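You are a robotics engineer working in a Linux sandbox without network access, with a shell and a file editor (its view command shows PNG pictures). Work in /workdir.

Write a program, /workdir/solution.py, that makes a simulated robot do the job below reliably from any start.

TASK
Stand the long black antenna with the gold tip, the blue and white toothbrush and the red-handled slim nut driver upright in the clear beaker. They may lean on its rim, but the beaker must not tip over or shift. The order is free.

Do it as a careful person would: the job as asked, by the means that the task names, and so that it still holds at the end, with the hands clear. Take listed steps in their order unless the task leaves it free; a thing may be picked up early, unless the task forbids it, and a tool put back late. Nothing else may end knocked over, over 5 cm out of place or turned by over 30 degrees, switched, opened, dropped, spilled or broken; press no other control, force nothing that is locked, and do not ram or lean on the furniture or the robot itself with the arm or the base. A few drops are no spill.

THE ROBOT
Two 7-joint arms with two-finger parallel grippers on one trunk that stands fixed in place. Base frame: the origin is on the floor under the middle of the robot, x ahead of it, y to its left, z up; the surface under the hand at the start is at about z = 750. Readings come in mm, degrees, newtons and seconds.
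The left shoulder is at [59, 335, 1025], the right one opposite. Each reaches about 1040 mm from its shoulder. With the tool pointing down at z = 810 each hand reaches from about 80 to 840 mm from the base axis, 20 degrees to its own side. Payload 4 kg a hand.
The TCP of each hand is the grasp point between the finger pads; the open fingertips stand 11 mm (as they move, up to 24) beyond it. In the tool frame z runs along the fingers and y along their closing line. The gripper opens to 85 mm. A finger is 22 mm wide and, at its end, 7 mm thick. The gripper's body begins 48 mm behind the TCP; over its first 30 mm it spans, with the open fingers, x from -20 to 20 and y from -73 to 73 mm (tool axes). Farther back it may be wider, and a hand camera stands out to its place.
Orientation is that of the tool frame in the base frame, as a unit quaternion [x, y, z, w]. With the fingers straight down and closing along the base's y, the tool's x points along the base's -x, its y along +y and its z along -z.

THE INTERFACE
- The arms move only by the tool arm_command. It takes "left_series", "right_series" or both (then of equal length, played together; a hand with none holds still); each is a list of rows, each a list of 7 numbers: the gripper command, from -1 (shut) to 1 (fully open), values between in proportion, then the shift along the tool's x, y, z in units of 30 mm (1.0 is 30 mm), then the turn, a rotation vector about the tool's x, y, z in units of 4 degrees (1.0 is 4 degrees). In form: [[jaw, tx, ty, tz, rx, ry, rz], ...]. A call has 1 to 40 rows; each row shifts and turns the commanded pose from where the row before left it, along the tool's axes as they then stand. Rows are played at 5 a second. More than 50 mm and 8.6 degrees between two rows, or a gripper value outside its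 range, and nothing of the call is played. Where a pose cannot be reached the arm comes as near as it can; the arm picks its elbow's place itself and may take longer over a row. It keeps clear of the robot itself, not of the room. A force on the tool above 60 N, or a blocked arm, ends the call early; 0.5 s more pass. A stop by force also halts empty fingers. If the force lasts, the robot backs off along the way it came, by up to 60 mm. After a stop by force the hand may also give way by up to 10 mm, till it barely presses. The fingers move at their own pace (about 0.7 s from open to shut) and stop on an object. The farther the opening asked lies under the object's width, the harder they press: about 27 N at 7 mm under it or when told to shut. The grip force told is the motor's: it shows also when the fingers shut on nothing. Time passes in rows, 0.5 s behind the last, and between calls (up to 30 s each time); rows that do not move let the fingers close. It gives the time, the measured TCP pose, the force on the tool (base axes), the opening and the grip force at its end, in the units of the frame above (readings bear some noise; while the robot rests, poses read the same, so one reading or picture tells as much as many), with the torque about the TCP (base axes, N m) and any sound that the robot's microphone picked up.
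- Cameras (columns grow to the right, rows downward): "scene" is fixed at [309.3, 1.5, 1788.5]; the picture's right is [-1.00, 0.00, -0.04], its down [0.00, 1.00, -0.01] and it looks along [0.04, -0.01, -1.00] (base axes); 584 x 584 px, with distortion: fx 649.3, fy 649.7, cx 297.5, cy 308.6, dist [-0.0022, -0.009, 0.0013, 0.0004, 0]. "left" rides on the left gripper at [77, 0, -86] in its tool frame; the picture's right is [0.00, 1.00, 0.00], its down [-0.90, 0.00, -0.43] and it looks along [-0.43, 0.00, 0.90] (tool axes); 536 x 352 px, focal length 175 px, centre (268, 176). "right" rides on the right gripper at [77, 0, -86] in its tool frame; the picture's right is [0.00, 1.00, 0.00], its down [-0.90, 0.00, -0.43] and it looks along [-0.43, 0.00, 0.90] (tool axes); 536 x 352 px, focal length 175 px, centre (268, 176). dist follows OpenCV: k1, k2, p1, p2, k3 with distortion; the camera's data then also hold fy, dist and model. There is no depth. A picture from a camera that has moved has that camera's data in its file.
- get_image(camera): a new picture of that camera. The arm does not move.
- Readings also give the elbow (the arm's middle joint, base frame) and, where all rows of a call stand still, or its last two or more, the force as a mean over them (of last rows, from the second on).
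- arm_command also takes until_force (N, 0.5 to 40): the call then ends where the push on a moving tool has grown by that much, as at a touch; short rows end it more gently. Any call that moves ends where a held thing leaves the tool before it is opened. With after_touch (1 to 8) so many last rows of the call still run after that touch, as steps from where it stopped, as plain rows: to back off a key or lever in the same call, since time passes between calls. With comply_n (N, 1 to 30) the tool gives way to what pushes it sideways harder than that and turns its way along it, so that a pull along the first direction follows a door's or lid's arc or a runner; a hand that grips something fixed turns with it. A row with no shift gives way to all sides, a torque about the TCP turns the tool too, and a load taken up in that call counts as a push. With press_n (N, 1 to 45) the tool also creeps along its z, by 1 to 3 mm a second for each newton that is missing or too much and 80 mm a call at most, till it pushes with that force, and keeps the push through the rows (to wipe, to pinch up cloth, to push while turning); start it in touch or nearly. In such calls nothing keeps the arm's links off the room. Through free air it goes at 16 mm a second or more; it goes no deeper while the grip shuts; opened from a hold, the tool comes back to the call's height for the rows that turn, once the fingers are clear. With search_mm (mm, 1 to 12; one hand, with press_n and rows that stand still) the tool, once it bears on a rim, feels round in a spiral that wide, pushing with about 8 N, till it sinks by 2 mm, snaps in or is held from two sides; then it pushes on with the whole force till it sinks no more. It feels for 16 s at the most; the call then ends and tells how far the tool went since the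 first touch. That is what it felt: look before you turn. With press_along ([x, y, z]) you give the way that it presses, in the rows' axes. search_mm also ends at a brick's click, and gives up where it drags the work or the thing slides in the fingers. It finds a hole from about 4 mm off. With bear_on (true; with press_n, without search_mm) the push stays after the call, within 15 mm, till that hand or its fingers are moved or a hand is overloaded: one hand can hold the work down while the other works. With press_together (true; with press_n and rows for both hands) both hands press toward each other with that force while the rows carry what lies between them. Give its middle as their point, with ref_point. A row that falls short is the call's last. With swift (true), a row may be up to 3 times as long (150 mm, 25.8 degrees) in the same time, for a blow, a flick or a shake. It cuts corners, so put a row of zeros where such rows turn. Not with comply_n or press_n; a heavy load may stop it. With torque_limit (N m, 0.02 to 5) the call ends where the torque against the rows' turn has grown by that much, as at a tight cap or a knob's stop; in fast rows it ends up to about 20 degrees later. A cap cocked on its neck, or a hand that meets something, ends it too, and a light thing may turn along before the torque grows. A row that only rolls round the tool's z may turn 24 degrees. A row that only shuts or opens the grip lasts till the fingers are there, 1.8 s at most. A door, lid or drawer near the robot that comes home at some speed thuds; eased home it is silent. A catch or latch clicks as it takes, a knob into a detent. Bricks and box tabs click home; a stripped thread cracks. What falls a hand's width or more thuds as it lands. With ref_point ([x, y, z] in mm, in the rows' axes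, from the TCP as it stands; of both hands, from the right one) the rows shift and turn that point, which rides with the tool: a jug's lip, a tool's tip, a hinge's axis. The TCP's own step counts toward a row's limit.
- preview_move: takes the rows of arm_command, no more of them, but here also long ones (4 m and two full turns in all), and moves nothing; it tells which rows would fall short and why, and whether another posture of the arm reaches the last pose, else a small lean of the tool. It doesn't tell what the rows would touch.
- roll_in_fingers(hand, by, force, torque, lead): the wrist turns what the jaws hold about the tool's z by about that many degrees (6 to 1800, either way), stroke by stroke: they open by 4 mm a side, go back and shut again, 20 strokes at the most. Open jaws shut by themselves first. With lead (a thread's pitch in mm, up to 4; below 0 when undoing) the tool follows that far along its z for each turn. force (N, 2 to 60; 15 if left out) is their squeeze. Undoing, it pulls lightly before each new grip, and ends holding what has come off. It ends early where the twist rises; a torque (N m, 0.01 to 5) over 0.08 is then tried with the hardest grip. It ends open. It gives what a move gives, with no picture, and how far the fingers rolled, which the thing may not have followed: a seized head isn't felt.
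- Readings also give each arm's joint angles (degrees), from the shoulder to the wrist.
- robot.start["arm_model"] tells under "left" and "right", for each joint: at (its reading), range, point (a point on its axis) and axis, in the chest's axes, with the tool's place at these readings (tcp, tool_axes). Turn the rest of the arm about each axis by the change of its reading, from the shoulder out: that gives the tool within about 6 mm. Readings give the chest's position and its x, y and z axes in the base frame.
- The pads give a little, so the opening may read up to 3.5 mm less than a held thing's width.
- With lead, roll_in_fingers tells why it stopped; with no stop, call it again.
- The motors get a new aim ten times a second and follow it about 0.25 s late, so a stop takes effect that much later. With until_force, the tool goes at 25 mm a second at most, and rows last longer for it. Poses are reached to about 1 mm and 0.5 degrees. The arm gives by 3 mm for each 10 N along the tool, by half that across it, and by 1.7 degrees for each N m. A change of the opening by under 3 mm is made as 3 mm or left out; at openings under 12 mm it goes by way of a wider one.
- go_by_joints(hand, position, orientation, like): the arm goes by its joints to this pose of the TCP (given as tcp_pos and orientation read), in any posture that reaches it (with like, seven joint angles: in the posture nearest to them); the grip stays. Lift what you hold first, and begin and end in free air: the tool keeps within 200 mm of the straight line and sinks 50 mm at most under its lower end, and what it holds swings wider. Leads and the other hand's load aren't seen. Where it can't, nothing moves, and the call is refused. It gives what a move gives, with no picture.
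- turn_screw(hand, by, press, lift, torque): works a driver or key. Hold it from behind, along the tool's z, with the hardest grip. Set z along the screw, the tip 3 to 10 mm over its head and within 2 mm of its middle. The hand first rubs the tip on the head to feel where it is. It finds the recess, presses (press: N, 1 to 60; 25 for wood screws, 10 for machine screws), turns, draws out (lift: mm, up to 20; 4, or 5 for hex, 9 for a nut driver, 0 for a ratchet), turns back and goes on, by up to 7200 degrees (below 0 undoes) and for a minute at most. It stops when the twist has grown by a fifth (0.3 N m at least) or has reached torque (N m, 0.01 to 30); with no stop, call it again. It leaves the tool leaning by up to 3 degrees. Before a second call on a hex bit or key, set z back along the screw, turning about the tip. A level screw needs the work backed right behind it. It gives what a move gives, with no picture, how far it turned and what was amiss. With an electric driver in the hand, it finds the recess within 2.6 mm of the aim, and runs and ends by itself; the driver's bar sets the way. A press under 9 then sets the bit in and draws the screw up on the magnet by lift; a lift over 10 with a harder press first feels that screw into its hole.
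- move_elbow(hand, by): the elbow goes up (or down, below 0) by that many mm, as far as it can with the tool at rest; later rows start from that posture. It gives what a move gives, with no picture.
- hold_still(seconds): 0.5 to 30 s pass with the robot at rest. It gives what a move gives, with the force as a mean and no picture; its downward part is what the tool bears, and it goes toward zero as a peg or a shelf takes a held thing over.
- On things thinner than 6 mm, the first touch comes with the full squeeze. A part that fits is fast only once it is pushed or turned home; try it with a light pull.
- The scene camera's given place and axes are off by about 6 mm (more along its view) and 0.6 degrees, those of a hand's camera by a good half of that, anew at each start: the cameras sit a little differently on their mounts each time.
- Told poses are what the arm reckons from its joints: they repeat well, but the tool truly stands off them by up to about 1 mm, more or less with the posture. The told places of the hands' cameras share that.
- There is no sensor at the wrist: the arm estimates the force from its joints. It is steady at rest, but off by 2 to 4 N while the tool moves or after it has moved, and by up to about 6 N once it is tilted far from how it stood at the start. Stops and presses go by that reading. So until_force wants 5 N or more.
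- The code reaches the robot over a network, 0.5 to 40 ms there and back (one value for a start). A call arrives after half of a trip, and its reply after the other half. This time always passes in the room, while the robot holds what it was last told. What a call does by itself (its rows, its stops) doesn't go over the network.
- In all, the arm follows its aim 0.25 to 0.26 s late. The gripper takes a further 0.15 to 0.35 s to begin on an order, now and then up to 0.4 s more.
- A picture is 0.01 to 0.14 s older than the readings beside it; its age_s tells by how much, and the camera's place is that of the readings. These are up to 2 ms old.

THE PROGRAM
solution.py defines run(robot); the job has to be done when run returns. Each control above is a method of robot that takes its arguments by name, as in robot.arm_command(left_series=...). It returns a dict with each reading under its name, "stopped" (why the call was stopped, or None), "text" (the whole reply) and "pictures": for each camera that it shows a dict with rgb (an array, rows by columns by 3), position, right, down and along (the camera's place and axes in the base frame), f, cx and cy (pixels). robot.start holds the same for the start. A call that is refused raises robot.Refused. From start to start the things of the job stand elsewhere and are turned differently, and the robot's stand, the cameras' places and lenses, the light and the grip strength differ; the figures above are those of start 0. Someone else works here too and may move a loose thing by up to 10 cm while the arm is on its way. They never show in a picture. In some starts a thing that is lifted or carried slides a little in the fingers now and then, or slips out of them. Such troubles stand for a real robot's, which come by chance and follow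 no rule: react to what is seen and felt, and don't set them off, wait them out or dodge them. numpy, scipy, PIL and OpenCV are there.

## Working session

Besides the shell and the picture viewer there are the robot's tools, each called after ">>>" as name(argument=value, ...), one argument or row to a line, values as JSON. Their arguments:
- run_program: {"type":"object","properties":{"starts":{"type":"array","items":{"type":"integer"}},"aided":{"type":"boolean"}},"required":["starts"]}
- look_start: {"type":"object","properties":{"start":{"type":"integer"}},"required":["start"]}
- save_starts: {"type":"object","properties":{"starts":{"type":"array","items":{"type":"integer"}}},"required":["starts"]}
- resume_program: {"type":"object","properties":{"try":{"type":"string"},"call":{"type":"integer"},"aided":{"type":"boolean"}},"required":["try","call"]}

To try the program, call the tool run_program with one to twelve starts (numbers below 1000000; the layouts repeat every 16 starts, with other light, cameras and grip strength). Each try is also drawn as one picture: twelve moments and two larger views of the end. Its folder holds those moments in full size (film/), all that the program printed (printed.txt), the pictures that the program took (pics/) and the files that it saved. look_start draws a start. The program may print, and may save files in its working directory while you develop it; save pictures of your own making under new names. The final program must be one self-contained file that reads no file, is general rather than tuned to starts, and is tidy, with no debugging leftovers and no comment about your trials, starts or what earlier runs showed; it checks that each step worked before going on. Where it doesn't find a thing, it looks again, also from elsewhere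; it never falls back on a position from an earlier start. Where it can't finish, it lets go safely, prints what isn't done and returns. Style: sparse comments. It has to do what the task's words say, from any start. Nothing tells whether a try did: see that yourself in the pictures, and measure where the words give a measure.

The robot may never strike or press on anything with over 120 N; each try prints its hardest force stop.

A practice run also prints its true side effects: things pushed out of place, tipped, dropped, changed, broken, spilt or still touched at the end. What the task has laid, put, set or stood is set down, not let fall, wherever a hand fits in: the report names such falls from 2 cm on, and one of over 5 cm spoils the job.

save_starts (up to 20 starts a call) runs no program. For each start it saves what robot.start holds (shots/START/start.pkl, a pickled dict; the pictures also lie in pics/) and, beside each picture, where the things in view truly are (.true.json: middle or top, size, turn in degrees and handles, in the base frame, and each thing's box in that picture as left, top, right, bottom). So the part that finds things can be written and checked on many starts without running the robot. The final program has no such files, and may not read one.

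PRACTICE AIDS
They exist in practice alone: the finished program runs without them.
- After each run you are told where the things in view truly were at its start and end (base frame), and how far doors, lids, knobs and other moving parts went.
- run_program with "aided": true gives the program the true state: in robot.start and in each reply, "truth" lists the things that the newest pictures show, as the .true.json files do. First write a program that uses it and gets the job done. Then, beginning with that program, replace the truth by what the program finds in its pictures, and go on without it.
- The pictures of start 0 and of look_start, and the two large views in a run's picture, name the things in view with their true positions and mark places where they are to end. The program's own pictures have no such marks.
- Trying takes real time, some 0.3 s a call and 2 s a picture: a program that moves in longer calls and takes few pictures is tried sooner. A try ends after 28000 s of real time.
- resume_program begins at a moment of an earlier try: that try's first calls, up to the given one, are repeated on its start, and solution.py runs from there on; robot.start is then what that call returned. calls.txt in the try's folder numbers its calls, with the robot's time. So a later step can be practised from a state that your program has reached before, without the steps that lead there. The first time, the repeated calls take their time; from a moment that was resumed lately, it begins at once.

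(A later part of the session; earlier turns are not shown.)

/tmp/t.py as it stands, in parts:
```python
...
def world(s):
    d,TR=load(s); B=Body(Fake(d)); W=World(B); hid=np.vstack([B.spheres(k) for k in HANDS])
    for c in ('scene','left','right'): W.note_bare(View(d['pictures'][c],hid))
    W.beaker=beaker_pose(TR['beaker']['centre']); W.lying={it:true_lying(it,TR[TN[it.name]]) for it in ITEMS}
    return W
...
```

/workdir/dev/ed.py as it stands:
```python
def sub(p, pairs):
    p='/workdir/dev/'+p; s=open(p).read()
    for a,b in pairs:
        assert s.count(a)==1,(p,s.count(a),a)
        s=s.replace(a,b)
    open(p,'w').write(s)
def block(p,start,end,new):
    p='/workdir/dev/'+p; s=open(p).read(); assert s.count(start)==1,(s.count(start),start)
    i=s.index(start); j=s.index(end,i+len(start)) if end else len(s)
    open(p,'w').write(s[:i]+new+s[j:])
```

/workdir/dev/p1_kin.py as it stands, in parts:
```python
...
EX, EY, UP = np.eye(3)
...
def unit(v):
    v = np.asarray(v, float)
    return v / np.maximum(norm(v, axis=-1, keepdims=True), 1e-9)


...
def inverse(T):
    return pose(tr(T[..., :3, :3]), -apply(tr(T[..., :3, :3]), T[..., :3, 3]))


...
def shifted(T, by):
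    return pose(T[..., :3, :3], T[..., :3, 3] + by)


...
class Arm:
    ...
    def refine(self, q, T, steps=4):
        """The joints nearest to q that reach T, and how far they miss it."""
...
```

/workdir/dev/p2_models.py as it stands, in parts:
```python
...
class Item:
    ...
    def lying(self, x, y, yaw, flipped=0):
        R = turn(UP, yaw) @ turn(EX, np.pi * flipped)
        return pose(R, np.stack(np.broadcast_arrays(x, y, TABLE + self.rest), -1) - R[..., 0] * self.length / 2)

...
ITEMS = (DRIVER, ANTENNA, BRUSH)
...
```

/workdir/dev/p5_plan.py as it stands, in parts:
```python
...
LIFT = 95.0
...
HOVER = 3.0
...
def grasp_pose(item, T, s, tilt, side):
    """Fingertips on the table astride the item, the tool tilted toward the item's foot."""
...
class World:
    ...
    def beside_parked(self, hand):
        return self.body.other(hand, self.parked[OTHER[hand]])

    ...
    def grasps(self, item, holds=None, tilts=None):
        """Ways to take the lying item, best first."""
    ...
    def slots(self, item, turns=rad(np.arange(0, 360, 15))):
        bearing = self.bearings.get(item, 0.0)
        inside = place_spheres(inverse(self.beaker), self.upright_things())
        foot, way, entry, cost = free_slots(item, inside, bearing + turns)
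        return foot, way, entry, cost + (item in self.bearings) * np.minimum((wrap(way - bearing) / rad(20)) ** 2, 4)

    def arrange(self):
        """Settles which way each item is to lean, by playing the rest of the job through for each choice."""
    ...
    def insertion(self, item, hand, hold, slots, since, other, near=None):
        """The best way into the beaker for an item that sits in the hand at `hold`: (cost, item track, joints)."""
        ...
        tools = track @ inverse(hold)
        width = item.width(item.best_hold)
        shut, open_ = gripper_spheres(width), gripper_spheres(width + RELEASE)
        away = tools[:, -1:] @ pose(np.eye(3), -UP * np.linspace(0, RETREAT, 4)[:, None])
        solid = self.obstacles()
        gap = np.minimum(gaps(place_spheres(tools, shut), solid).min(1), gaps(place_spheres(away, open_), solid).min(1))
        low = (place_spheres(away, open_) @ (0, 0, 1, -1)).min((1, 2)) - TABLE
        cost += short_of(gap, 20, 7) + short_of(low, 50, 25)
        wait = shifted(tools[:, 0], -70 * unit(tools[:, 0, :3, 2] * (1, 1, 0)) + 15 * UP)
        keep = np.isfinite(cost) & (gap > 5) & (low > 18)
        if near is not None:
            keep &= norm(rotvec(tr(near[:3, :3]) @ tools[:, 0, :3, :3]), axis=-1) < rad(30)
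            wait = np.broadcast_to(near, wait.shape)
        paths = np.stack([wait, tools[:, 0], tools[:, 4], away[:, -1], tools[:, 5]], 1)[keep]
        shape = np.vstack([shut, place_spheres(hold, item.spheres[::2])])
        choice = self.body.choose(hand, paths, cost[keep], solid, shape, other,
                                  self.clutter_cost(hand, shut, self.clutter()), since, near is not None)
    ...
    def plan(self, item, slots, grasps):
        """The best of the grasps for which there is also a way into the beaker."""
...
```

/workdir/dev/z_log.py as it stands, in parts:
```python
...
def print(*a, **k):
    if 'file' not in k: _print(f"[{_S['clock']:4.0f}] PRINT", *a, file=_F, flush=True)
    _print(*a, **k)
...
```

>>> run_program(
  starts=[105,113,114,115,116,119,123,124,125],
)

```text
start 105: the program ran to its end; ended at 480 s after 230 calls; force stops 0; side effects: none; picture: runs/016_start105/film.png
truly, at the start (base frame, mm): toothbrush middle [495.0, 25.0, 758.0], turned -79.0 degrees; beaker middle [432.0, -197.0, 785.0], turned -121.0 degrees; nut driver middle [262.0, 313.0, 759.0], turned -111.0 degrees; long antenna middle [483.0, 258.0, 755.0], turned 24.0 degrees; dish cloth middle [399.0, 570.0, 751.0], its own corners [[534.0, 731.0, 751.0], [240.0, 704.0, 752.0], [262.0, 411.0, 751.0], [560.0, 433.0, 752.0]], 100% lying open
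truly, at the end (base frame, mm): toothbrush middle [409.0, -174.0, 842.0], turned 139.0 degrees; beaker middle [432.0, -198.0, 785.0], turned -121.0 degrees; nut driver middle [438.0, -212.0, 831.0], turned -13.0 degrees; long antenna middle [478.0, -200.0, 854.0], turned -172.0 degrees; pliers middle [372.0, -630.0, 758.0], turned -100.0 degrees; cleaning dish middle [340.0, -480.0, 763.0], turned 180.0 degrees; dish cloth middle [399.0, 570.0, 751.0], its own corners [[534.0, 731.0, 751.0], [240.0, 704.0, 752.0], [262.0, 411.0, 751.0], [560.0, 433.0, 752.0]], 100% lying open; sponge middle [340.0, -330.0, 766.0]
truly, parts that move: front right bare motor turns from 0 (shut) to 360 (open) degrees: -0 at the start, -0 to -0 on the way, -0 at the end; front left bare motor turns from 0 (shut) to 360 (open) degrees: 0 at the start, 0 to 0 on the way, 0 at the end; second head strap link turns from -60 (shut) to 60 (open) degrees: -0 at the start, -0 to -0 on the way, -0 at the end; third head strap link turns from -60 (shut) to 60 (open) degrees: -0 at the start, -0 to -0 on the way, -0 at the end; first head strap link turns from -60 (shut) to 60 (open) degrees: -0 at the start, -0 to -0 on the way, -0 at the end; rear right bare motor turns from 0 (shut) to 360 (open) degrees: -0 at the start, -0 to -0 on the way, -0 at the end; fourth head strap link turns from -60 (shut) to 60 (open) degrees: -0 at the start, -0 to -0 on the way, -0 at the end; rear left bare motor turns from 0 (shut) to 360 (open) degrees: 0 at the start, 0 to 0 on the way, 0 at the end
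All three stand in the beaker.

start 113: the program ran to its end; ended at 459 s after 222 calls; force stops 0; side effects: none; picture: runs/016_start113/film.png
truly, at the start (base frame, mm): toothbrush middle [503.0, -220.0, 758.0], turned -121.0 degrees; beaker middle [413.0, -16.0, 785.0], turned 115.0 degrees; nut driver middle [673.0, 69.0, 759.0], turned 97.0 degrees; long antenna middle [471.0, 284.0, 755.0], turned 9.0 degrees; front right bare motor middle [612.0, -284.0, 771.0], turned to -0.0 degrees (shut 0.0, open 360.0); third head strap link middle [670.0, -90.0, 762.0], turned to -0.0 degrees (shut -60.0, open 60.0); second head strap link middle [683.0, -119.0, 762.0], turned to -0.0 degrees (shut -60.0, open 60.0); fourth head strap link middle [691.0, -64.0, 762.0], turned to -0.0 degrees (shut -60.0, open 60.0); sponge middle [340.0, -380.0, 766.0]; first head strap link middle [709.0, -134.0, 762.0], turned to -0.0 degrees (shut -60.0, open 60.0); spiral cable wrap middle [708.0, -102.0, 756.0], turned 112.0 degrees; fifth head strap link middle [726.0, -57.0, 762.0], turned to -0.0 degrees (shut -60.0, open 60.0); rear right bare motor middle [754.0, -238.0, 771.0], turned to -0.0 degrees (shut 0.0, open 360.0); sixth head strap link middle [758.0, -62.0, 762.0], turned to -0.0 degrees (shut -60.0, open 60.0); dish cloth middle [399.0, 520.0, 751.0], its own corners [[534.0, 681.0, 751.0], [240.0, 654.0, 752.0], [262.0, 361.0, 751.0], [560.0, 383.0, 752.0]], 100% lying open; bare quadcopter middle [715.0, -338.0, 780.0], turned -162.0 degrees
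truly, at the end (base frame, mm): toothbrush middle [437.0, -34.0, 847.0], turned -13.0 degrees; beaker middle [413.0, -16.0, 785.0], turned 115.0 degrees; nut driver middle [405.0, -27.0, 831.0], turned -36.0 degrees; long antenna middle [460.0, -8.0, 854.0], turned -175.0 degrees; cleaning dish middle [340.0, -530.0, 763.0], turned 180.0 degrees; pliers middle [372.0, -680.0, 758.0], turned -100.0 degrees; dish cloth middle [399.0, 520.0, 751.0], its own corners [[534.0, 681.0, 751.0], [240.0, 654.0, 752.0], [262.0, 361.0, 751.0], [560.0, 383.0, 752.0]], 100% lying open; sponge middle [340.0, -380.0, 766.0]
truly, parts that move: front right bare motor turns from 0 (shut) to 360 (open) degrees: -0 at the start, -0 to -0 on the way, -0 at the end; third head strap link turns from -60 (shut) to 60 (open) degrees: -0 at the start, -0 to -0 on the way, -0 at the end; second head strap link turns from -60 (shut) to 60 (open) degrees: -0 at the start, -0 to -0 on the way, -0 at the end; fourth head strap link turns from -60 (shut) to 60 (open) degrees: -0 at the start, -0 to -0 on the way, -0 at the end; first head strap link turns from -60 (shut) to 60 (open) degrees: -0 at the start, -0 to -0 on the way, -0 at the end; fifth head strap link turns from -60 (shut) to 60 (open) degrees: -0 at the start, -0 to -0 on the way, -0 at the end; rear right bare motor turns from 0 (shut) to 360 (open) degrees: -0 at the start, -0 to -0 on the way, -0 at the end; sixth head strap link turns from -60 (shut) to 60 (open) degrees: -0 at the start, -0 to -0 on the way, -0 at the end
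All three stand in the beaker.

start 114: the program ran to its end; ended at 458 s after 221 calls; force stops 0; side effects: none; picture: runs/016_start114/film.png
truly, at the start (base frame, mm): toothbrush middle [402.0, 83.0, 758.0], turned 76.0 degrees; beaker middle [429.0, -93.0, 785.0], turned 153.0 degrees; nut driver middle [592.0, 25.0, 759.0], turned 64.0 degrees; long antenna middle [454.0, 268.0, 755.0], turned -161.0 degrees; dish cloth middle [399.0, 520.0, 751.0], its own corners [[534.0, 681.0, 751.0], [240.0, 654.0, 752.0], [262.0, 361.0, 751.0], [560.0, 383.0, 752.0]], 100% lying open
truly, at the end (base frame, mm): toothbrush middle [395.0, -77.0, 838.0], turned 163.0 degrees; beaker middle [429.0, -93.0, 785.0], turned 153.0 degrees; nut driver middle [435.0, -106.0, 831.0], turned -20.0 degrees; long antenna middle [474.0, -84.0, 854.0], turned -161.0 degrees; cleaning dish middle [340.0, -530.0, 763.0], turned 180.0 degrees; pliers middle [372.0, -680.0, 758.0], turned -100.0 degrees; dish cloth middle [399.0, 520.0, 751.0], its own corners [[534.0, 681.0, 751.0], [240.0, 654.0, 752.0], [262.0, 361.0, 751.0], [560.0, 383.0, 752.0]], 100% lying open; sponge middle [340.0, -380.0, 766.0]
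truly, parts that move: third head strap link turns from -60 (shut) to 60 (open) degrees: -0 at the start, -0 to -0 on the way, -0 at the end; second head strap link turns from -60 (shut) to 60 (open) degrees: -0 at the start, -0 to -0 on the way, -0 at the end; front right bare motor turns from 0 (shut) to 360 (open) degrees: -0 at the start, -0 to -0 on the way, -0 at the end; fourth head strap link turns from -60 (shut) to 60 (open) degrees: -0 at the start, -0 to -0 on the way, -0 at the end; first head strap link turns from -60 (shut) to 60 (open) degrees: -0 at the start, -0 to -0 on the way, -0 at the end; fifth head strap link turns from -60 (shut) to 60 (open) degrees: -0 at the start, -0 to -0 on the way, -0 at the end; sixth head strap link turns from -60 (shut) to 60 (open) degrees: -0 at the start, -0 to -0 on the way, -0 at the end; rear right bare motor turns from 0 (shut) to 360 (open) degrees: -0 at the start, -0 to -0 on the way, -0 at the end
All three stand in the beaker.

start 115: the program ran to its end; ended at 534 s after 247 calls; force stops 0; side effects: none; picture: runs/016_start115/film.png
truly, at the start (base frame, mm): toothbrush middle [609.0, -67.0, 758.0], turned 129.0 degrees; beaker middle [513.0, -434.0, 785.0], turned -4.0 degrees; nut driver middle [259.0, 21.0, 759.0], turned -83.0 degrees; long antenna middle [373.0, -132.0, 755.0], turned -22.0 degrees; sponge middle [340.0, -380.0, 766.0]; cleaning dish middle [340.0, -530.0, 763.0], turned 180.0 degrees; front left bare motor middle [663.0, -442.0, 771.0], turned to 0.0 degrees (shut 0.0, open 360.0); front right bare motor middle [612.0, -284.0, 771.0], turned to -0.0 degrees (shut 0.0, open 360.0); pliers middle [372.0, -680.0, 758.0], turned -100.0 degrees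; bare quadcopter middle [715.0, -338.0, 780.0], turned -162.0 degrees; third head strap link middle [670.0, -90.0, 762.0], turned to -0.0 degrees (shut -60.0, open 60.0); fourth head strap link middle [691.0, -64.0, 762.0], turned to -0.0 degrees (shut -60.0, open 60.0); second head strap link middle [683.0, -119.0, 762.0], turned to -0.0 degrees (shut -60.0, open 60.0); fifth head strap link middle [726.0, -57.0, 762.0], turned to -0.0 degrees (shut -60.0, open 60.0); spiral cable wrap middle [708.0, -102.0, 756.0], turned 112.0 degrees; anticlockwise spare propeller middle [700.0, -676.0, 758.0], turned -90.0 degrees
truly, at the end (base frame, mm): toothbrush middle [483.0, -416.0, 842.0], turned 152.0 degrees; beaker middle [513.0, -435.0, 785.0], turned -4.0 degrees; nut driver middle [520.0, -444.0, 831.0], turned 27.0 degrees; long antenna middle [556.0, -419.0, 854.0], turned -174.0 degrees; cleaning dish middle [340.0, -530.0, 763.0], turned 180.0 degrees; pliers middle [372.0, -680.0, 758.0], turned -100.0 degrees; dish cloth middle [399.0, 520.0, 751.0], its own corners [[534.0, 681.0, 751.0], [240.0, 654.0, 752.0], [262.0, 361.0, 751.0], [560.0, 383.0, 752.0]], 100% lying open; sponge middle [340.0, -380.0, 766.0]; lid middle [440.0, -900.0, 893.0], turned 150.0 degrees; alcohol bottle middle [440.0, -900.0, 824.0], turned 150.0 degrees
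truly, parts that move: front left bare motor turns from 0 (shut) to 360 (open) degrees: 0 at the start, 0 to 0 on the way, 0 at the end; front right bare motor turns from 0 (shut) to 360 (open) degrees: -0 at the start, -0 to -0 on the way, -0 at the end; third head strap link turns from -60 (shut) to 60 (open) degrees: -0 at the start, -0 to -0 on the way, -0 at the end; fourth head strap link turns from -60 (shut) to 60 (open) degrees: -0 at the start, -0 to -0 on the way, -0 at the end; second head strap link turns from -60 (shut) to 60 (open) degrees: -0 at the start, -0 to -0 on the way, -0 at the end; fifth head strap link turns from -60 (shut) to 60 (open) degrees: -0 at the start, -0 to -0 on the way, -0 at the end; rear left bare motor turns from 0 (shut) to 360 (open) degrees: 0 at the start, 0 to 0 on the way, 0 at the end; rear right bare motor turns from 0 (shut) to 360 (open) degrees: -0 at the start, -0 to -0 on the way, -0 at the end
All three stand in the beaker.

start 116: the program ran to its end; ended at 495 s after 224 calls; force stops 0; side effects: none; picture: runs/016_start116/film.png
truly, at the start (base frame, mm): toothbrush middle [606.0, -10.0, 758.0], turned -21.0 degrees; beaker middle [602.0, -115.0, 785.0], turned 134.0 degrees; nut driver middle [478.0, 239.0, 759.0], turned -109.0 degrees; long antenna middle [324.0, 289.0, 755.0], turned -166.0 degrees; third head strap link middle [670.0, -90.0, 762.0], turned to -0.0 degrees (shut -60.0, open 60.0); second head strap link middle [683.0, -119.0, 762.0], turned to -0.0 degrees (shut -60.0, open 60.0); fourth head strap link middle [691.0, -64.0, 762.0], turned to -0.0 degrees (shut -60.0, open 60.0); dish cloth middle [399.0, 520.0, 751.0], its own corners [[534.0, 681.0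, 751.0], [240.0, 654.0, 752.0], [262.0, 361.0, 751.0], [560.0, 383.0, 752.0]], 100% lying open; front right bare motor middle [612.0, -284.0, 771.0], turned to -0.0 degrees (shut 0.0, open 360.0); first head strap link middle [709.0, -134.0, 762.0], turned to -0.0 degrees (shut -60.0, open 60.0); spiral cable wrap middle [708.0, -102.0, 756.0], turned 112.0 degrees; fifth head strap link middle [726.0, -57.0, 762.0], turned to -0.0 degrees (shut -60.0, open 60.0); sixth head strap link middle [758.0, -62.0, 762.0], turned to -0.0 degrees (shut -60.0, open 60.0); sponge middle [340.0, -380.0, 766.0]; rear right bare motor middle [754.0, -238.0, 771.0], turned to -0.0 degrees (shut 0.0, open 360.0); seventh head strap link middle [788.0, -52.0, 761.0], turned to -0.0 degrees (shut -60.0, open 60.0)
truly, at the end (base frame, mm): toothbrush middle [629.0, -131.0, 845.0], turned -29.0 degrees; beaker middle [602.0, -115.0, 785.0], turned 134.0 degrees; nut driver middle [600.0, -101.0, 831.0], turned 170.0 degrees; long antenna middle [556.0, -122.0, 854.0], turned 12.0 degrees; cleaning dish middle [340.0, -530.0, 763.0], turned 180.0 degrees; pliers middle [372.0, -680.0, 758.0], turned -100.0 degrees; dish cloth middle [399.0, 520.0, 751.0], its own corners [[534.0, 681.0, 751.0], [240.0, 654.0, 752.0], [262.0, 361.0, 751.0], [560.0, 383.0, 752.0]], 100% lying open; sponge middle [340.0, -380.0, 766.0]
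truly, parts that move: third head strap link turns from -60 (shut) to 60 (open) degrees: -0 at the start, -0 to -0 on the way, -0 at the end; second head strap link turns from -60 (shut) to 60 (open) degrees: -0 at the start, -0 to -0 on the way, -0 at the end; fourth head strap link turns from -60 (shut) to 60 (open) degrees: -0 at the start, -0 to -0 on the way, -0 at the end; front right bare motor turns from 0 (shut) to 360 (open) degrees: -0 at the start, -0 to -0 on the way, -0 at the end; first head strap link turns from -60 (shut) to 60 (open) degrees: -0 at the start, -0 to -0 on the way, -0 at the end; fifth head strap link turns from -60 (shut) to 60 (open) degrees: -0 at the start, -0 to -0 on the way, -0 at the end; sixth head strap link turns from -60 (shut) to 60 (open) degrees: -0 at the start, -0 to -0 on the way, -0 at the end; rear right bare motor turns from 0 (shut) to 360 (open) degrees: -0 at the start, -0 to -0 on the way, -0 at the end
All three stand in the beaker.

start 119: the program ran to its end; ended at 429 s after 211 calls; force stops 0; side effects: none; picture: runs/016_start119/film.png
truly, at the start (base frame, mm): toothbrush middle [526.0, -181.0, 758.0], turned -81.0 degrees; beaker middle [344.0, -146.0, 785.0], turned 105.0 degrees; nut driver middle [349.0, -59.0, 759.0], turned -5.0 degrees; long antenna middle [544.0, 219.0, 755.0], turned 59.0 degrees; sponge middle [340.0, -380.0, 766.0]; front right bare motor middle [612.0, -284.0, 771.0], turned to -0.0 degrees (shut 0.0, open 360.0); fourth head strap link middle [691.0, -63.0, 762.0], turned to -0.0 degrees (shut -60.0, open 60.0); third head strap link middle [670.0, -89.0, 762.0], turned to -0.0 degrees (shut -60.0, open 60.0); second head strap link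 middle [683.0, -118.0, 762.0], turned to -0.0 degrees (shut -60.0, open 60.0); fifth head strap link middle [726.0, -57.0, 762.0], turned to -0.0 degrees (shut -60.0, open 60.0); first head strap link middle [709.0, -134.0, 762.0], turned to -0.0 degrees (shut -60.0, open 60.0)
truly, at the end (base frame, mm): toothbrush middle [324.0, -119.0, 839.0], turned 140.0 degrees; beaker middle [344.0, -146.0, 785.0], turned 105.0 degrees; nut driver middle [345.0, -160.0, 831.0], turned -79.0 degrees; long antenna middle [384.0, -168.0, 855.0], turned 167.0 degrees; cleaning dish middle [340.0, -530.0, 763.0], turned -180.0 degrees; pliers middle [372.0, -680.0, 758.0], turned -100.0 degrees; dish cloth middle [399.0, 520.0, 751.0], its own corners [[533.0, 681.0, 751.0], [239.0, 654.0, 752.0], [262.0, 361.0, 751.0], [560.0, 384.0, 752.0]], 100% lying open; sponge middle [340.0, -380.0, 766.0]; alcohol bottle middle [440.0, -900.0, 824.0], turned 150.0 degrees
truly, parts that move: front right bare motor turns from 0 (shut) to 360 (open) degrees: -0 at the start, -0 to -0 on the way, -0 at the end; fourth head strap link turns from -60 (shut) to 60 (open) degrees: -0 at the start, -0 to -0 on the way, -0 at the end; third head strap link turns from -60 (shut) to 60 (open) degrees: -0 at the start, -0 to -0 on the way, -0 at the end; second head strap link turns from -60 (shut) to 60 (open) degrees: -0 at the start, -0 to -0 on the way, -0 at the end; fifth head strap link turns from -60 (shut) to 60 (open) degrees: -0 at the start, -0 to -0 on the way, -0 at the end; first head strap link turns from -60 (shut) to 60 (open) degrees: -0 at the start, -0 to -0 on the way, -0 at the end; rear right bare motor turns from 0 (shut) to 360 (open) degrees: -0 at the start, -0 to -0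 on the way, -0 at the end; sixth head strap link turns from -60 (shut) to 60 (open) degrees: -0 at the start, -0 to -0 on the way, -0 at the end
All three stand in the beaker.

start 123: the program ran to its end; ended at 689 s after 329 calls; force stops 0; side effects: none; picture: runs/016_start123/film.png
truly, at the start (base frame, mm): toothbrush middle [317.0, 36.0, 758.0], turned 92.0 degrees; beaker middle [517.0, -248.0, 785.0], turned 3.0 degrees; nut driver middle [446.0, 210.0, 759.0], turned -121.0 degrees; long antenna middle [511.0, -2.0, 755.0], turned -132.0 degrees; sponge middle [390.0, -430.0, 766.0]; dish cloth middle [449.0, 470.0, 751.0], its own corners [[584.0, 631.0, 751.0], [290.0, 604.0, 752.0], [312.0, 311.0, 751.0], [610.0, 333.0, 752.0]], 100% lying open; front right bare motor middle [662.0, -334.0, 771.0], turned to -0.0 degrees (shut 0.0, open 360.0)
truly, at the end (base frame, mm): toothbrush middle [492.0, -224.0, 844.0], turned 138.0 degrees; beaker middle [513.0, -250.0, 785.0], turned 12.0 degrees; nut driver middle [515.0, -261.0, 831.0], turned 160.0 degrees; long antenna middle [556.0, -257.0, 856.0], turned 180.0 degrees; cleaning dish middle [390.0, -580.0, 763.0], turned 180.0 degrees; sponge middle [390.0, -430.0, 766.0]; pliers middle [422.0, -730.0, 758.0], turned -100.0 degrees; dish cloth middle [449.0, 470.0, 751.0], its own corners [[584.0, 631.0, 751.0], [290.0, 604.0, 752.0], [312.0, 311.0, 751.0], [610.0, 333.0, 752.0]], 100% lying open
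truly, parts that move: front right bare motor turns from 0 (shut) to 360 (open) degrees: -0 at the start, -0 to -0 on the way, -0 at the end; second head strap link turns from -60 (shut) to 60 (open) degrees: -0 at the start, -0 to -0 on the way, -0 at the end; third head strap link turns from -60 (shut) to 60 (open) degrees: -0 at the start, -0 to -0 on the way, -0 at the end; first head strap link turns from -60 (shut) to 60 (open) degrees: -0 at the start, -0 to -0 on the way, -0 at the end; rear right bare motor turns from 0 (shut) to 360 (open) degrees: -0 at the start, -0 to -0 on the way, -0 at the end; fourth head strap link turns from -60 (shut) to 60 (open) degrees: -0 at the start, -0 to -0 on the way, -0 at the end; front left bare motor turns from 0 (shut) to 360 (open) degrees: 0 at the start, 0 to 0 on the way, 0 at the end; fifth head strap link turns from -60 (shut) to 60 (open) degrees: -0 at the start, -0 to -0 on the way, -0 at the end
Setback: the nut driver is not in the fingers
Setback: the nut driver is not in the fingers
All three stand in the beaker.

start 124: the program ran to its end; ended at 603 s after 275 calls; force stops 0; side effects: none; picture: runs/016_start124/film.png
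truly, at the start (base frame, mm): toothbrush middle [538.0, -105.0, 758.0], turned 123.0 degrees; beaker middle [388.0, -222.0, 785.0], turned 117.0 degrees; nut driver middle [257.0, 188.0, 759.0], turned -26.0 degrees; long antenna middle [622.0, 144.0, 755.0], turned -27.0 degrees; front right bare motor middle [612.0, -284.0, 771.0], turned to -0.0 degrees (shut 0.0, open 360.0); third head strap link middle [670.0, -90.0, 762.0], turned to -0.0 degrees (shut -60.0, open 60.0); second head strap link middle [683.0, -119.0, 762.0], turned to -0.0 degrees (shut -60.0, open 60.0); sponge middle [340.0, -380.0, 766.0]; fourth head strap link middle [691.0, -64.0, 762.0], turned to -0.0 degrees (shut -60.0, open 60.0); first head strap link middle [709.0, -134.0, 762.0], turned to -0.0 degrees (shut -60.0, open 60.0); spiral cable wrap middle [708.0, -102.0, 756.0], turned 112.0 degrees; fifth head strap link middle [726.0, -57.0, 762.0], turned to -0.0 degrees (shut -60.0, open 60.0); rear right bare motor middle [754.0, -238.0, 771.0], turned to -0.0 degrees (shut 0.0, open 360.0); sixth head strap link middle [758.0, -62.0, 762.0], turned to -0.0 degrees (shut -60.0, open 60.0); bare quadcopter middle [715.0, -338.0, 780.0], turned -162.0 degrees
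truly, at the end (base frame, mm): toothbrush middle [372.0, -188.0, 839.0], turned 122.0 degrees; beaker middle [388.0, -222.0, 785.0], turned 117.0 degrees; nut driver middle [390.0, -237.0, 831.0], turned 19.0 degrees; long antenna middle [434.0, -217.0, 854.0], turned -167.0 degrees; cleaning dish middle [340.0, -530.0, 763.0], turned 180.0 degrees; pliers middle [372.0, -680.0, 758.0], turned -100.0 degrees; dish cloth middle [399.0, 520.0, 751.0], its own corners [[534.0, 681.0, 751.0], [240.0, 654.0, 752.0], [262.0, 361.0, 751.0], [560.0, 383.0, 752.0]], 100% lying open; sponge middle [340.0, -380.0, 766.0]
truly, parts that move: front right bare motor turns from 0 (shut) to 360 (open) degrees: -0 at the start, -0 to -0 on the way, -0 at the end; third head strap link turns from -60 (shut) to 60 (open) degrees: -0 at the start, -0 to -0 on the way, -0 at the end; second head strap link turns from -60 (shut) to 60 (open) degrees: -0 at the start, -0 to -0 on the way, -0 at the end; fourth head strap link turns from -60 (shut) to 60 (open) degrees: -0 at the start, -0 to -0 on the way, -0 at the end; first head strap link turns from -60 (shut) to 60 (open) degrees: -0 at the start, -0 to -0 on the way, -0 at the end; fifth head strap link turns from -60 (shut) to 60 (open) degrees: -0 at the start, -0 to -0 on the way, -0 at the end; rear right bare motor turns from 0 (shut) to 360 (open) degrees: -0 at the start, -0 to -0 on the way, -0 at the end; sixth head strap link turns from -60 (shut) to 60 (open) degrees: -0 at the start, -0 to -0 on the way, -0 at the end
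Setback: it found no way there; nothing moved
All three stand in the beaker.

start 125: the program ran to its end; ended at 473 s after 225 calls; force stops 0; side effects: none; picture: runs/016_start125/film.png
truly, at the start (base frame, mm): toothbrush middle [588.0, 42.0, 758.0], turned -180.0 degrees; beaker middle [362.0, 16.0, 785.0], turned 74.0 degrees; nut driver middle [375.0, 313.0, 759.0], turned -175.0 degrees; long antenna middle [586.0, 256.0, 755.0], turned -143.0 degrees; dish cloth middle [399.0, 570.0, 751.0], its own corners [[534.0, 731.0, 751.0], [240.0, 704.0, 752.0], [262.0, 411.0, 751.0], [560.0, 433.0, 752.0]], 100% lying open
truly, at the end (base frame, mm): toothbrush middle [335.0, 41.0, 840.0], turned 150.0 degrees; beaker middle [362.0, 16.0, 785.0], turned 74.0 degrees; nut driver middle [362.0, 4.0, 831.0], turned 79.0 degrees; long antenna middle [407.0, 22.0, 855.0], turned -172.0 degrees; pliers middle [372.0, -630.0, 758.0], turned -100.0 degrees; cleaning dish middle [340.0, -480.0, 763.0], turned 180.0 degrees; dish cloth middle [399.0, 570.0, 751.0], its own corners [[534.0, 731.0, 751.0], [240.0, 704.0, 752.0], [262.0, 411.0, 751.0], [560.0, 433.0, 752.0]], 100% lying open; sponge middle [340.0, -330.0, 766.0]
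truly, parts that move: front right bare motor turns from 0 (shut) to 360 (open) degrees: -0 at the start, -0 to -0 on the way, -0 at the end; third head strap link turns from -60 (shut) to 60 (open) degrees: -0 at the start, -0 to -0 on the way, -0 at the end; second head strap link turns from -60 (shut) to 60 (open) degrees: -0 at the start, -0 to -0 on the way, -0 at the end; first head strap link turns from -60 (shut) to 60 (open) degrees: -0 at the start, -0 to -0 on the way, -0 at the end; fourth head strap link turns from -60 (shut) to 60 (open) degrees: -0 at the start, -0 to -0 on the way, -0 at the end; rear right bare motor turns from 0 (shut) to 360 (open) degrees: -0 at the start, -0 to -0 on the way, -0 at the end; front left bare motor turns from 0 (shut) to 360 (open) degrees: 0 at the start, 0 to 0 on the way, 0 at the end; fifth head strap link turns from -60 (shut) to 60 (open) degrees: -0 at the start, -0 to -0 on the way, -0 at the end
All three stand in the beaker.
```

```bash
cd /workdir && grep -vE "fit_beaker check_hold|arrange|check_hold True" runs/016_start123/log.txt | sed -E 's/ \([0-9.]+s (#[0-9]+)\)/ \1/' | cut -c1-190
```

```text
[  16] recognise beaker [ 517.8 -248.4  795. ] yaw0 q0.85 e0.71  #6
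[  40] fit_beaker find_beaker [ 517.1 -248.4] q0.58 #18
[  40] check_contents  lost=[] #18
[  40] find_beaker beaker [ 517.1 -248.4]  mounts [array([ 1.3,  2.4, -3.3]), array([-0.1, -1.1, -0.2])] #18
[  50] recognise nut driver [445.5 208.9 758.7] yaw-121 q0.67 e0.60  #21
[  74] recognise antenna [520.5 -11.8 754.5] yaw49 q0.84 e0.78  #31
[  96] recognise toothbrush [316.5  35.1 754.5] yaw92 q0.52 e0.41  #40
[  96] plan nut driver (0.8, 'left', 118, 0, -1) #40
[ 115] recognise nut driver [445.8 209.6 758.7] yaw-121 q0.60 e0.43  #43
[ 117] recognise nut driver NONE  #45
[ 122] recognise nut driver [483.3 173.9 758.7] yaw-120 q0.63 e0.61  #50
[ 124] recognise nut driver [484.2 174.  758.7] yaw-120 q0.64 e0.59  #52
[ 124] pick nut driver False w85.0 #52
[ 124] plan nut driver (0.8, 'left', 118, 0, -1) #52
[ 143] recognise nut driver [484.8 174.9 758.7] yaw-120 q0.58 e0.40  #55
[ 145] recognise nut driver [483.8 173.4 758.7] yaw-119 q0.48 e0.25  #57
[ 146] recognise nut driver [482.6 171.6 758.7] yaw-120 q0.40 e0.13  #59
[ 150] pick nut driver True w5.6 z23.8 #61
[ 152]   STOP 62 arm_command stopped in row 5 (left hand): the held thing left the tool; the commanded p | None
[ 152] PRINT Setback: the nut driver is not in the fingers
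[ 188] fit_beaker check_beaker [ 516.  -248.5] q0.43 #81
[ 188] fit_standing nut driver global=True q0.09 mid[ 522.5 -277.2  822.5] foot[-7.  11.3  6.9] lean32.7@-72  #81
[ 188] presence nut driver False 0.09 q0.09 #81
[ 188] check_contents  lost=['nut driver'] #81
[ 188] check_beaker beaker [ 516.6 -248.4]  #81
[ 212] recognise nut driver [493.1 168.1 758.7] yaw-117 q0.55 e0.49  #95
[ 212] plan nut driver (1.0, 'right', 118, 0, -1) #95
[ 249] recognise nut driver [495.8 169.5 758.7] yaw-116 q0.51 e0.32  #107
[ 251] recognise nut driver [495.  168.4 758.7] yaw-117 q0.42 e0.22  #109
[ 253] recognise nut driver [495.  167.8 758.7] yaw-115 q0.34 e0.13  #111
[ 257] pick nut driver True w5.9 z24.6 #113
[ 261] insertion near=False 0.3 foot[  4.7 -12.9   6.3] lean2.0@-70 #115
[ 267]   STOP 118 go_by_joints stopped (right hand): the held thing left the tool; the commanded pose is n | None
[ 267] PRINT Setback: the nut driver is not in the fingers
[ 297] fit_beaker check_beaker [ 510.7 -249.7] q0.49 #136
[ 297] fit_standing nut driver global=True q0.04 mid[ 512.2 -225.3  831.3] foot[ 6.  22.2  3.5] lean3.7@154  #136
[ 297] presence nut driver False 0.06 q0.04 #136
[ 297] check_contents  lost=['nut driver'] #136
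[ 297] check_beaker beaker [ 510.7 -249.7]  #136
[ 316] recognise nut driver [ 559.5 -400.3  758.7] yaw-67 q0.64 e0.63  #148
[ 316] plan nut driver (1.1, 'right', 104, 0, -1) #148
[ 338] recognise nut driver [ 560.2 -399.7  758.7] yaw-67 q0.59 e0.42  #152
[ 340] recognise nut driver [ 560.4 -401.   758.7] yaw-68 q0.48 e0.31  #154
[ 341] recognise nut driver [ 560.2 -401.2  758.7] yaw-68 q0.39 e0.14  #156
[ 345] pick nut driver True w5.6 z24.4 #158
[ 348] insertion near=False 0.5 foot[  4.7 -12.9   6.3] lean2.0@-70 #160
[ 371] fit_held nut driver wide=False q0.52 0.43 d[-4.3 -0.   1.6] r[ 0.  -0.8  0. ] mid[ 491.3 -196.8  930.1] foot[ 491.8 -197.3  852.1] lean0.5@131  #172
[ 371] insertion near=True 0.2 foot[  4.7 -12.9   6.3] lean2.0@-70 #172
[ 373] fit_held nut driver wide=False q0.43 0.37 d[ 1.3  0.  -0.2] r[-0.  -1.2  0. ] mid[ 516.1 -264.7  919.8] foot[ 516.5 -266.4  841.8] lean1.3@104  #174
[ 378] fit_held nut driver wide=False q0.42 0.41 d[-0.2 -0.  -0.5] r[-0.  -0.2  0. ] mid[ 516.  -264.5  876.7] foot[ 515.9 -264.4  798.7] lean0.1@-51  #177
[ 385] lower True foot[  4.2 -12.4   2.7] lean2.1@-65 want foot[  4.7 -12.9   6.3] lean2.0@-70 F[3.7, 0.6, 1.5] #180
[ 452] fit_beaker check_beaker [ 513.2 -250.6] q0.38 #213
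[ 452] fit_standing nut driver global=True q0.33 mid[ 514.2 -261.2  831.1] foot[  0.9 -11.6   3.1] lean1.1@23  #213
[ 452] presence nut driver True 0.58 q0.33 #213
[ 452] check_contents 
      IN nut driver foot[  0.9 -11.6   3.1] lean1.1@23 mid[ 514.2 -261.2  831.1]  lost=[] #213
[ 452] check_beaker beaker [ 512.  -250.2]  #213
[ 452] plan antenna (3.5, 'left', 115, 0, -1) #213
[ 479] recognise antenna [518.6 -14.2 754.5] yaw48 q0.86 e0.80  #223
[ 481] recognise antenna [518.5 -14.1 754.5] yaw48 q0.81 e0.70  #225
[ 482] recognise antenna [518.7 -14.3 754.5] yaw48 q0.71 e0.49  #227
[ 486] pick antenna True w7.3 z23.7 #229
[ 490] insertion near=False 3.4 foot[15.4 -1.3  6.5] lean8.4@-5 #231
[ 513] fit_held antenna wide=False q0.64 0.44 d[2.5 0.  1.4] r[-0.   0.1 -0. ] mid[ 567.7 -186.2  961.2] foot[ 558.9 -184.4  858.5] lean4.1@-9  #242
[ 513] insertion near=True 3.4 foot[15.4 -1.3  6.5] lean8.4@-5 #242
[ 515] fit_held antenna wide=False q0.43 0.39 d[0.2 0.  0. ] r[-6.5 -0.   0. ] mid[ 542.4 -253.3  943.9] foot[ 532.9 -252.3  841.4] lean4.5@-2  #244
[ 521] fit_held antenna wide=False q0.67 0.50 d[-4.9  0.   1.1] r[-3.3 -0.3 -0. ] mid[ 540.2 -252.1  897.7] foot[ 530.4 -251.4  795.1] lean4.6@-0  #247
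[ 529] lower True foot[15.3 -1.7  2.1] lean8.2@-4 want foot[15.4 -1.3  6.5] lean8.4@-5 F[-6.7, 3.1, -3.8] #251
[ 579] fit_beaker check_beaker [ 511.5 -250.2] q0.43 #274
[ 579] fit_standing nut driver global=True q0.25 mid[ 513.6 -259.6  831.2] foot[  1.9 -12.7   3.3] lean2.4@91  #274
[ 579] presence nut driver True 0.50 q0.25 #274
[ 579] fit_standing antenna global=True q0.76 mid[ 542.1 -254.3  855.9] foot[22.  -3.5  3.2] lean3.7@-0  #274
[ 579] presence antenna True 1.01 q0.76 #274
[ 579] check_contents 
      IN nut driver foot[  1.9 -12.7   3.3] lean2.5@92 mid[ 513.6 -259.5  831.2] 
      IN antenna foot[22.  -3.5  3.2] lean3.7@-0 mid[ 542.1 -254.3  855.9]  lost=[] #274
[ 579] check_beaker beaker [ 511.8 -250.2]  #274
[ 579] plan toothbrush (4.2, 'left', 125, 0, -1) #274
[ 592] recognise toothbrush [317.5  34.5 754.5] yaw92 q0.46 e0.31  #279
[ 594] recognise toothbrush [317.1  33.7 754.5] yaw92 q0.44 e0.33  #281
[ 596] recognise toothbrush [317.1  32.8 754.5] yaw92 q0.44 e0.39  #283
[ 600] pick toothbrush True w10.1 z23.8 #285
[ 604] insertion near=False 3.8 foot[-4.   3.3  6.8] lean14.4@140 #287
[ 620] fit_held toothbrush wide=False q0.47 0.38 d[ 1.7 -0.  -0. ] r[ 0.  -1.8  0. ] mid[ 519.2 -169.1  951.5] foot[ 527.1 -179.5  857.4] lean7.9@127  #295
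[ 620] insertion near=True 3.3 foot[-4.   3.3  6.8] lean14.4@140 #295
[ 623] fit_held toothbrush wide=False q0.42 0.42 d[-0.5 -0.   0.3] r[ 0.1 -0.1  0. ] mid[ 489.8 -232.4  934.6] foot[ 498.9 -240.3  840.4] lean7.3@139  #297
[ 626] fit_held toothbrush wide=False q0.36 0.33 d[-2.1  0.   0.1] r[0.  0.1 0. ] mid[ 494.  -234.8  891.1] foot[ 503.2 -242.6  796.9] lean7.3@140  #299
[ 634]   STOP 302 arm_command stopped in row 8 (left hand): the force on the tool changed by as much as w | None
[ 635] lower True foot[-3.6  2.3  6.3] lean14.6@139 want foot[-4.   3.3  6.8] lean14.4@140 F[-6.2, 2.1, -2.7] #303
[ 674] fit_beaker check_beaker [ 511.3 -248.8] q0.40 #323
[ 674] fit_standing nut driver global=True q0.22 mid[ 513.6 -259.3  831.2] foot[ 1.3 -7.9  3.2] lean1.6@-70  #323
[ 674] presence nut driver True 0.47 q0.22 #323
[ 674] fit_standing antenna global=True q0.79 mid[ 541.9 -254.   855.9] foot[22.1 -3.3  3.2] lean3.7@-7  #323
[ 674] presence antenna True 1.04 q0.79 #323
[ 674] fit_standing toothbrush global=True q0.29 mid[ 489.7 -227.5  844.5] foot[1.1 4.7 4. ] lean17.6@143  #323
[ 674] presence toothbrush True 0.41 q0.30 #323
[ 674] check_contents 
      IN nut driver foot[ 1.3 -7.9  3.2] lean1.6@-70 mid[ 513.6 -259.3  831.2] 
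      IN antenna foot[22.1 -3.3  3.2] lean3.7@-7 mid[ 541.9 -254.   855.9] 
      IN toothbrush foot[0.9 4.6 4. ] lean17.6@142 mid[ 489.8 -227.3  844.5]  lost=[] #323
[ 674] check_beaker beaker [ 511.5 -249.5]  #323
[ 689] PRINT All three stand in the beaker.
[ 689] end calls 329 cpu 124
```

```bash
cd /workdir && grep -B6 -A6 "Setback" runs/016_start124/log.txt | sed -E 's/ \([0-9.]+s (#[0-9]+)\)/ \1/' | cut -c1-170; grep -E "check_beaker beaker|find_beaker beaker" runs/016_start1{05,15}/log.txt | cut -c1-110
```

```text
[  79] plan nut driver (1.2, 'right', 118, 0, -1) #33
[ 100] recognise nut driver [257.2 187.  758.7] yaw-25 q0.47 e0.36  #37
[ 102] recognise nut driver [258.2 186.8 758.7] yaw-26 q0.36 e0.33  #39
[ 104] recognise nut driver [260.7 186.  758.7] yaw-26 q0.32 e0.17  #41
[ 108] pick nut driver True w5.5 z23.9 #43
[ 111] insertion near=False 0.7 foot[  0.  -13.7   6.3] lean2.0@-90 #45
[ 118] PRINT Setback: it found no way there; nothing moved
[ 159] recognise nut driver [257.5 187.8 758.7] yaw-26 q0.56 e0.50  #66
[ 159] arrange {'nut driver': -90, 'antenna': -5, 'toothbrush': 140} #66
[ 159] plan nut driver (1.5, 'right', 104, 0, -1) #66
[ 196] recognise nut driver [256.9 186.7 758.7] yaw-25 q0.48 e0.35  #78
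[ 198] recognise nut driver NONE  #80
[ 221] recognise nut driver [290.4 141.3 758.7] yaw-26 q0.55 e0.51  #93
runs/016_start105/log.txt:[  38] find_beaker beaker [ 432.3 -196.6]  mounts [array([ 1.9, -2.5,  0.5]), array(
runs/016_start105/log.txt:[ 219] check_beaker beaker [ 432.1 -196.5]  (8.2s #104)
runs/016_start105/log.txt:[ 343] check_beaker beaker [ 432.3 -196.8]  (5.0s #164)
runs/016_start105/log.txt:[ 464] check_beaker beaker [ 432.  -197.1]  (4.5s #223)
runs/016_start115/log.txt:[  44] find_beaker beaker [ 512.6 -434.2]  mounts [array([-4.3, -5.6, -2.4]), array(
runs/016_start115/log.txt:[ 247] check_beaker beaker [ 512.8 -434.6]  (3.5s #114)
runs/016_start115/log.txt:[ 376] check_beaker beaker [ 512.9 -435. ]  (5.1s #173)
runs/016_start115/log.txt:[ 520] check_beaker beaker [ 513.  -434.6]  (7.2s #242)
```

```bash
cd /workdir && for f in runs/01[2356]_*/log.txt; do awk -v f=$f '/find_beaker beaker/{b=$0; sub(/.*find_beaker beaker/,"",b); b=substr(b,1,17)} / recognise /&&!/NONE/{ if(w){print "      found", substr($0,8,62); w=0}; last=substr($0,8,62)} / pick .* True/{p=last; pt=substr($0,1,6)} /left the tool/{print substr(f,6,13), "beaker",b, pt, substr($0,1,42); print "      from ",p; w=1}' $f; done | cut -c1-130
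```

```text
012_start4/lo beaker  [ 602.5 -115.1]   [ 116]   STOP 57 arm_command stopped in ro
      from  
012_start4/lo beaker  [ 602.5 -115.1]   [ 116]   TEXT 57 ['stopped in row 7 (left 
      from  
      found recognise nut driver [444.7 217.  758.7] yaw-99 q0.63 e0.50 TR
013_start11/l beaker  [ 516.4 -247.7]   [ 127]   STOP 52 arm_command stopped in ro
      from  
      found recognise nut driver [443.1 207.7 758.7] yaw-120 q0.67 e0.58 T
013_start11/l beaker  [ 516.4 -247.7]   [ 234]   STOP 105 arm_command stopped in r
      from  
      found recognise nut driver [356.3 215.3 758.7] yaw-147 q0.61 e0.58 T
013_start11/l beaker  [ 516.4 -247.7]  [ 562] [ 602]   STOP 291 go_by_joints stopped (le
      from  recognise toothbrush [318.9  34.6 754.5] yaw93 q0.64 e0.58 TRU
      found recognise toothbrush [733.  570.4 754.5] yaw112 q0.69 e0.66 TR
013_start12/l beaker  [ 387.7 -221.9]   [ 112]   STOP 44 arm_command stopped in ro
      from  
      found recognise nut driver [258.8 184.4 758.7] yaw-29 q0.63 e0.57 TR
013_start4/lo beaker  [ 602.4 -115. ]  [ 228] [ 332]   STOP 159 arm_command stopped in r
      from  recognise antenna [324.  276.  754.5] yaw15 q0.52 e0.33 TRUE[3
      found recognise toothbrush [626.2 -16.2 754.5] yaw-22 q0.73 e0.76 TR
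013_start7/lo beaker  [ 344.5 -146.9]   [ 139]   STOP 62 arm_command stopped in ro
      from  
      found recognise nut driver [352.4 -59.2 758.7] yaw-3 q0.61 e0.52 TRU
013_start7/lo beaker  [ 344.5 -146.9]  [ 357] [ 360]   STOP 180 go_by_joints stopped (le
      from  recognise antenna [445.6 197.9 754.5] yaw-121 q0.60 e0.33 TRUE
      found recognise antenna [474.1 126.7 754.5] yaw-122 q0.73 e0.60 TRUE
015_start104/ beaker  [ 664.6 -174.1]  [ 319] [ 322]   STOP 154 arm_command stopped in r
      from  recognise toothbrush [ 514.5 -110.9  754.5] yaw158 q0.65 e0.42
      found recognise toothbrush [ 500.6 -108.5  754.5] yaw157 q0.71 e0.70
015_start110/ beaker  [ 280.8 -243.3]  [ 234] [ 237]   STOP 112 arm_command stopped in r
      from  recognise antenna [357.6  42.2 754.5] yaw-169 q0.57 e0.34  (0.
      found recognise antenna [354.8  51.7 754.5] yaw-158 q0.63 e0.57  (1.
016_start123/ beaker  [ 517.1 -248.4]  [ 150] [ 152]   STOP 62 arm_command stopped in ro
      from  recognise nut driver [482.6 171.6 758.7] yaw-120 q0.40 e0.13  
      found recognise nut driver [493.1 168.1 758.7] yaw-117 q0.55 e0.49  
016_start123/ beaker  [ 517.1 -248.4]  [ 257] [ 267]   STOP 118 go_by_joints stopped (ri
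      from  recognise nut driver [495.  167.8 758.7] yaw-115 q0.34 e0.13  
      found recognise nut driver [ 559.5 -400.3  758.7] yaw-67 q0.64 e0.63
```

```bash
cd /workdir && cat /tmp/t.py | head -70
```

```text
exec(open('/workdir/dev/lib.py').read())
def world(s):
    d,TR=load(s); B=Body(Fake(d)); W=World(B); hid=np.vstack([B.spheres(k) for k in HANDS])
    for c in ('scene','left','right'): W.note_bare(View(d['pictures'][c],hid))
    W.beaker=beaker_pose(TR['beaker']['centre']); W.lying={it:true_lying(it,TR[TN[it.name]]) for it in ITEMS}
    return W
def play(W):
    line=''; t=time.time()
    for it in ITEMS:
        if len(W.lying)>1: W.arrange()
        p=W.plan(it,W.slots(it),W.grasps(it))
        if not p: line+=f' | {it.name} NONE {[g.hand[0] for g in W.grasps(it)]}'; continue
        c,h,st,q,track=p; G=grasp_pose(it,W.lying[it],*st); hold=inverse(G)@W.lying[it]
        F=track[-1]; tool=F@inverse(hold); ax=F[:3,0]; S=inverse(W.beaker)@shifted(F,-HOVER*UP)
        g=gaps(place_spheres(track,it.spheres),W.upright_things()).min()
        gg=gaps(place_spheres(track@inverse(hold),gripper_spheres(22)),W.obstacles()).min()
        W.standing[it]=S; del W.lying[it]
        line+=f' | {h[0]} {c:.1f} s{st[0]} r{norm(S[:2,3]):.0f} l{np.degrees(np.arccos(ax[2])):.0f}@{np.degrees(np.arctan2(ax[1],ax[0])):.0f} fr{np.degrees(np.arctan2(-tool[1,2],-tool[0,2])):.0f} g{min(g,99):.0f} G{gg:.0f}'
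    return line+f' {time.time()-t:.0f}s'
if __name__=='__main__':
  for s in map(int,sys.argv[1:]): print(f'{s:2d}',play(world(s)),flush=True)
```

```bash
cd /workdir && cat runs/016_start124/printed.txt; sed -n '44,52p' runs/016_start124/calls.txt; cat > /tmp/c1.py <<'E'
import sys
__name__='x'
exec(open('/tmp/t.py').read())
cases=[]
for s in map(int,sys.argv[2:]):
    W=world(s); B=W.body
    for it in ITEMS:
        if len(W.lying)>1: W.arrange()
        p=W.plan(it,W.slots(it),W.grasps(it))
        if not p: print(s,it.name,'NONE'); continue
        c,h,st,q,track=p; G=grasp_pose(it,W.lying[it],*st); hold=inverse(G)@W.lying[it]
        T=W.lying.pop(it)
        q0=B.arms[h].refine(q,shifted(G,LIFT*UP))[0]
        way=W.insertion(it,h,hold,W.slots(it),q0,W.beside_parked(h))
        cases.append((s,it.name,h,hold,q0,way[2][0],{k.name:v for k,v in W.standing.items()},{k.name:v for k,v in W.lying.items()},c))
        W.standing[it]=inverse(W.beaker)@shifted(way[1][-1],-HOVER*UP)
pickle.dump(cases,open(f'/tmp/c1_{sys.argv[1]}.pkl','wb'))
print([ (c[0],round(float(c[-1]),1)) for c in cases])
E
python - <<'E'
exec(open('dev/ed.py').read())
sub('p5_plan.py',[("-70 * unit(tools[:, 0, :3, 2]","-90 * unit(tools[:, 0, :3, 2]")])
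E
(OMP_NUM_THREADS=1 python /tmp/c1.py a 0 1 2 3 4 5 6 7 & OMP_NUM_THREADS=1 python /tmp/c1.py b 8 9 10 11 12 13 14 15; wait)
```

```text
Setback: it found no way there; nothing moved
All three stand in the beaker.
44 109.1 s arm_command
45 111.0 s arm_command
46 114.5 s go_by_joints
47 116.3 s go_by_joints
48 117.8 s go_by_joints
49 119.3 s go_by_joints
50 121.2 s go_by_joints
51 129.6 s arm_command
52 132.3 s arm_command
[(8, 0.9), (8, 2.1), (8, 1.9), (9, 1.4), (9, 2.0), (9, 1.9), (10, 1.0), (10, 2.2), (10, 1.9), (11, 0.8), (11, 2.1), (11, 6.2), (12, 1.6), (12, 2.4), (12, 2.3), (13, 1.5), (13, 2.1), (13, 2.0), (14, 0.8), (14, 2.0), (14, 2.1), (15, 0.9), (15, 2.1), (15, 2.0)]
[(0, 0.9), (0, 1.9), (0, 2.0), (1, 1.1), (1, 4.6), (1, 2.2), (2, 0.9), (2, 2.0), (2, 2.0), (3, 0.8), (3, 2.2), (3, 2.0), (4, 1.8), (4, 2.3), (4, 3.5), (5, 0.8), (5, 2.2), (5, 1.9), (6, 0.8), (6, 2.0), (6, 1.8), (7, 1.5), (7, 2.0), (7, 3.8)]
```

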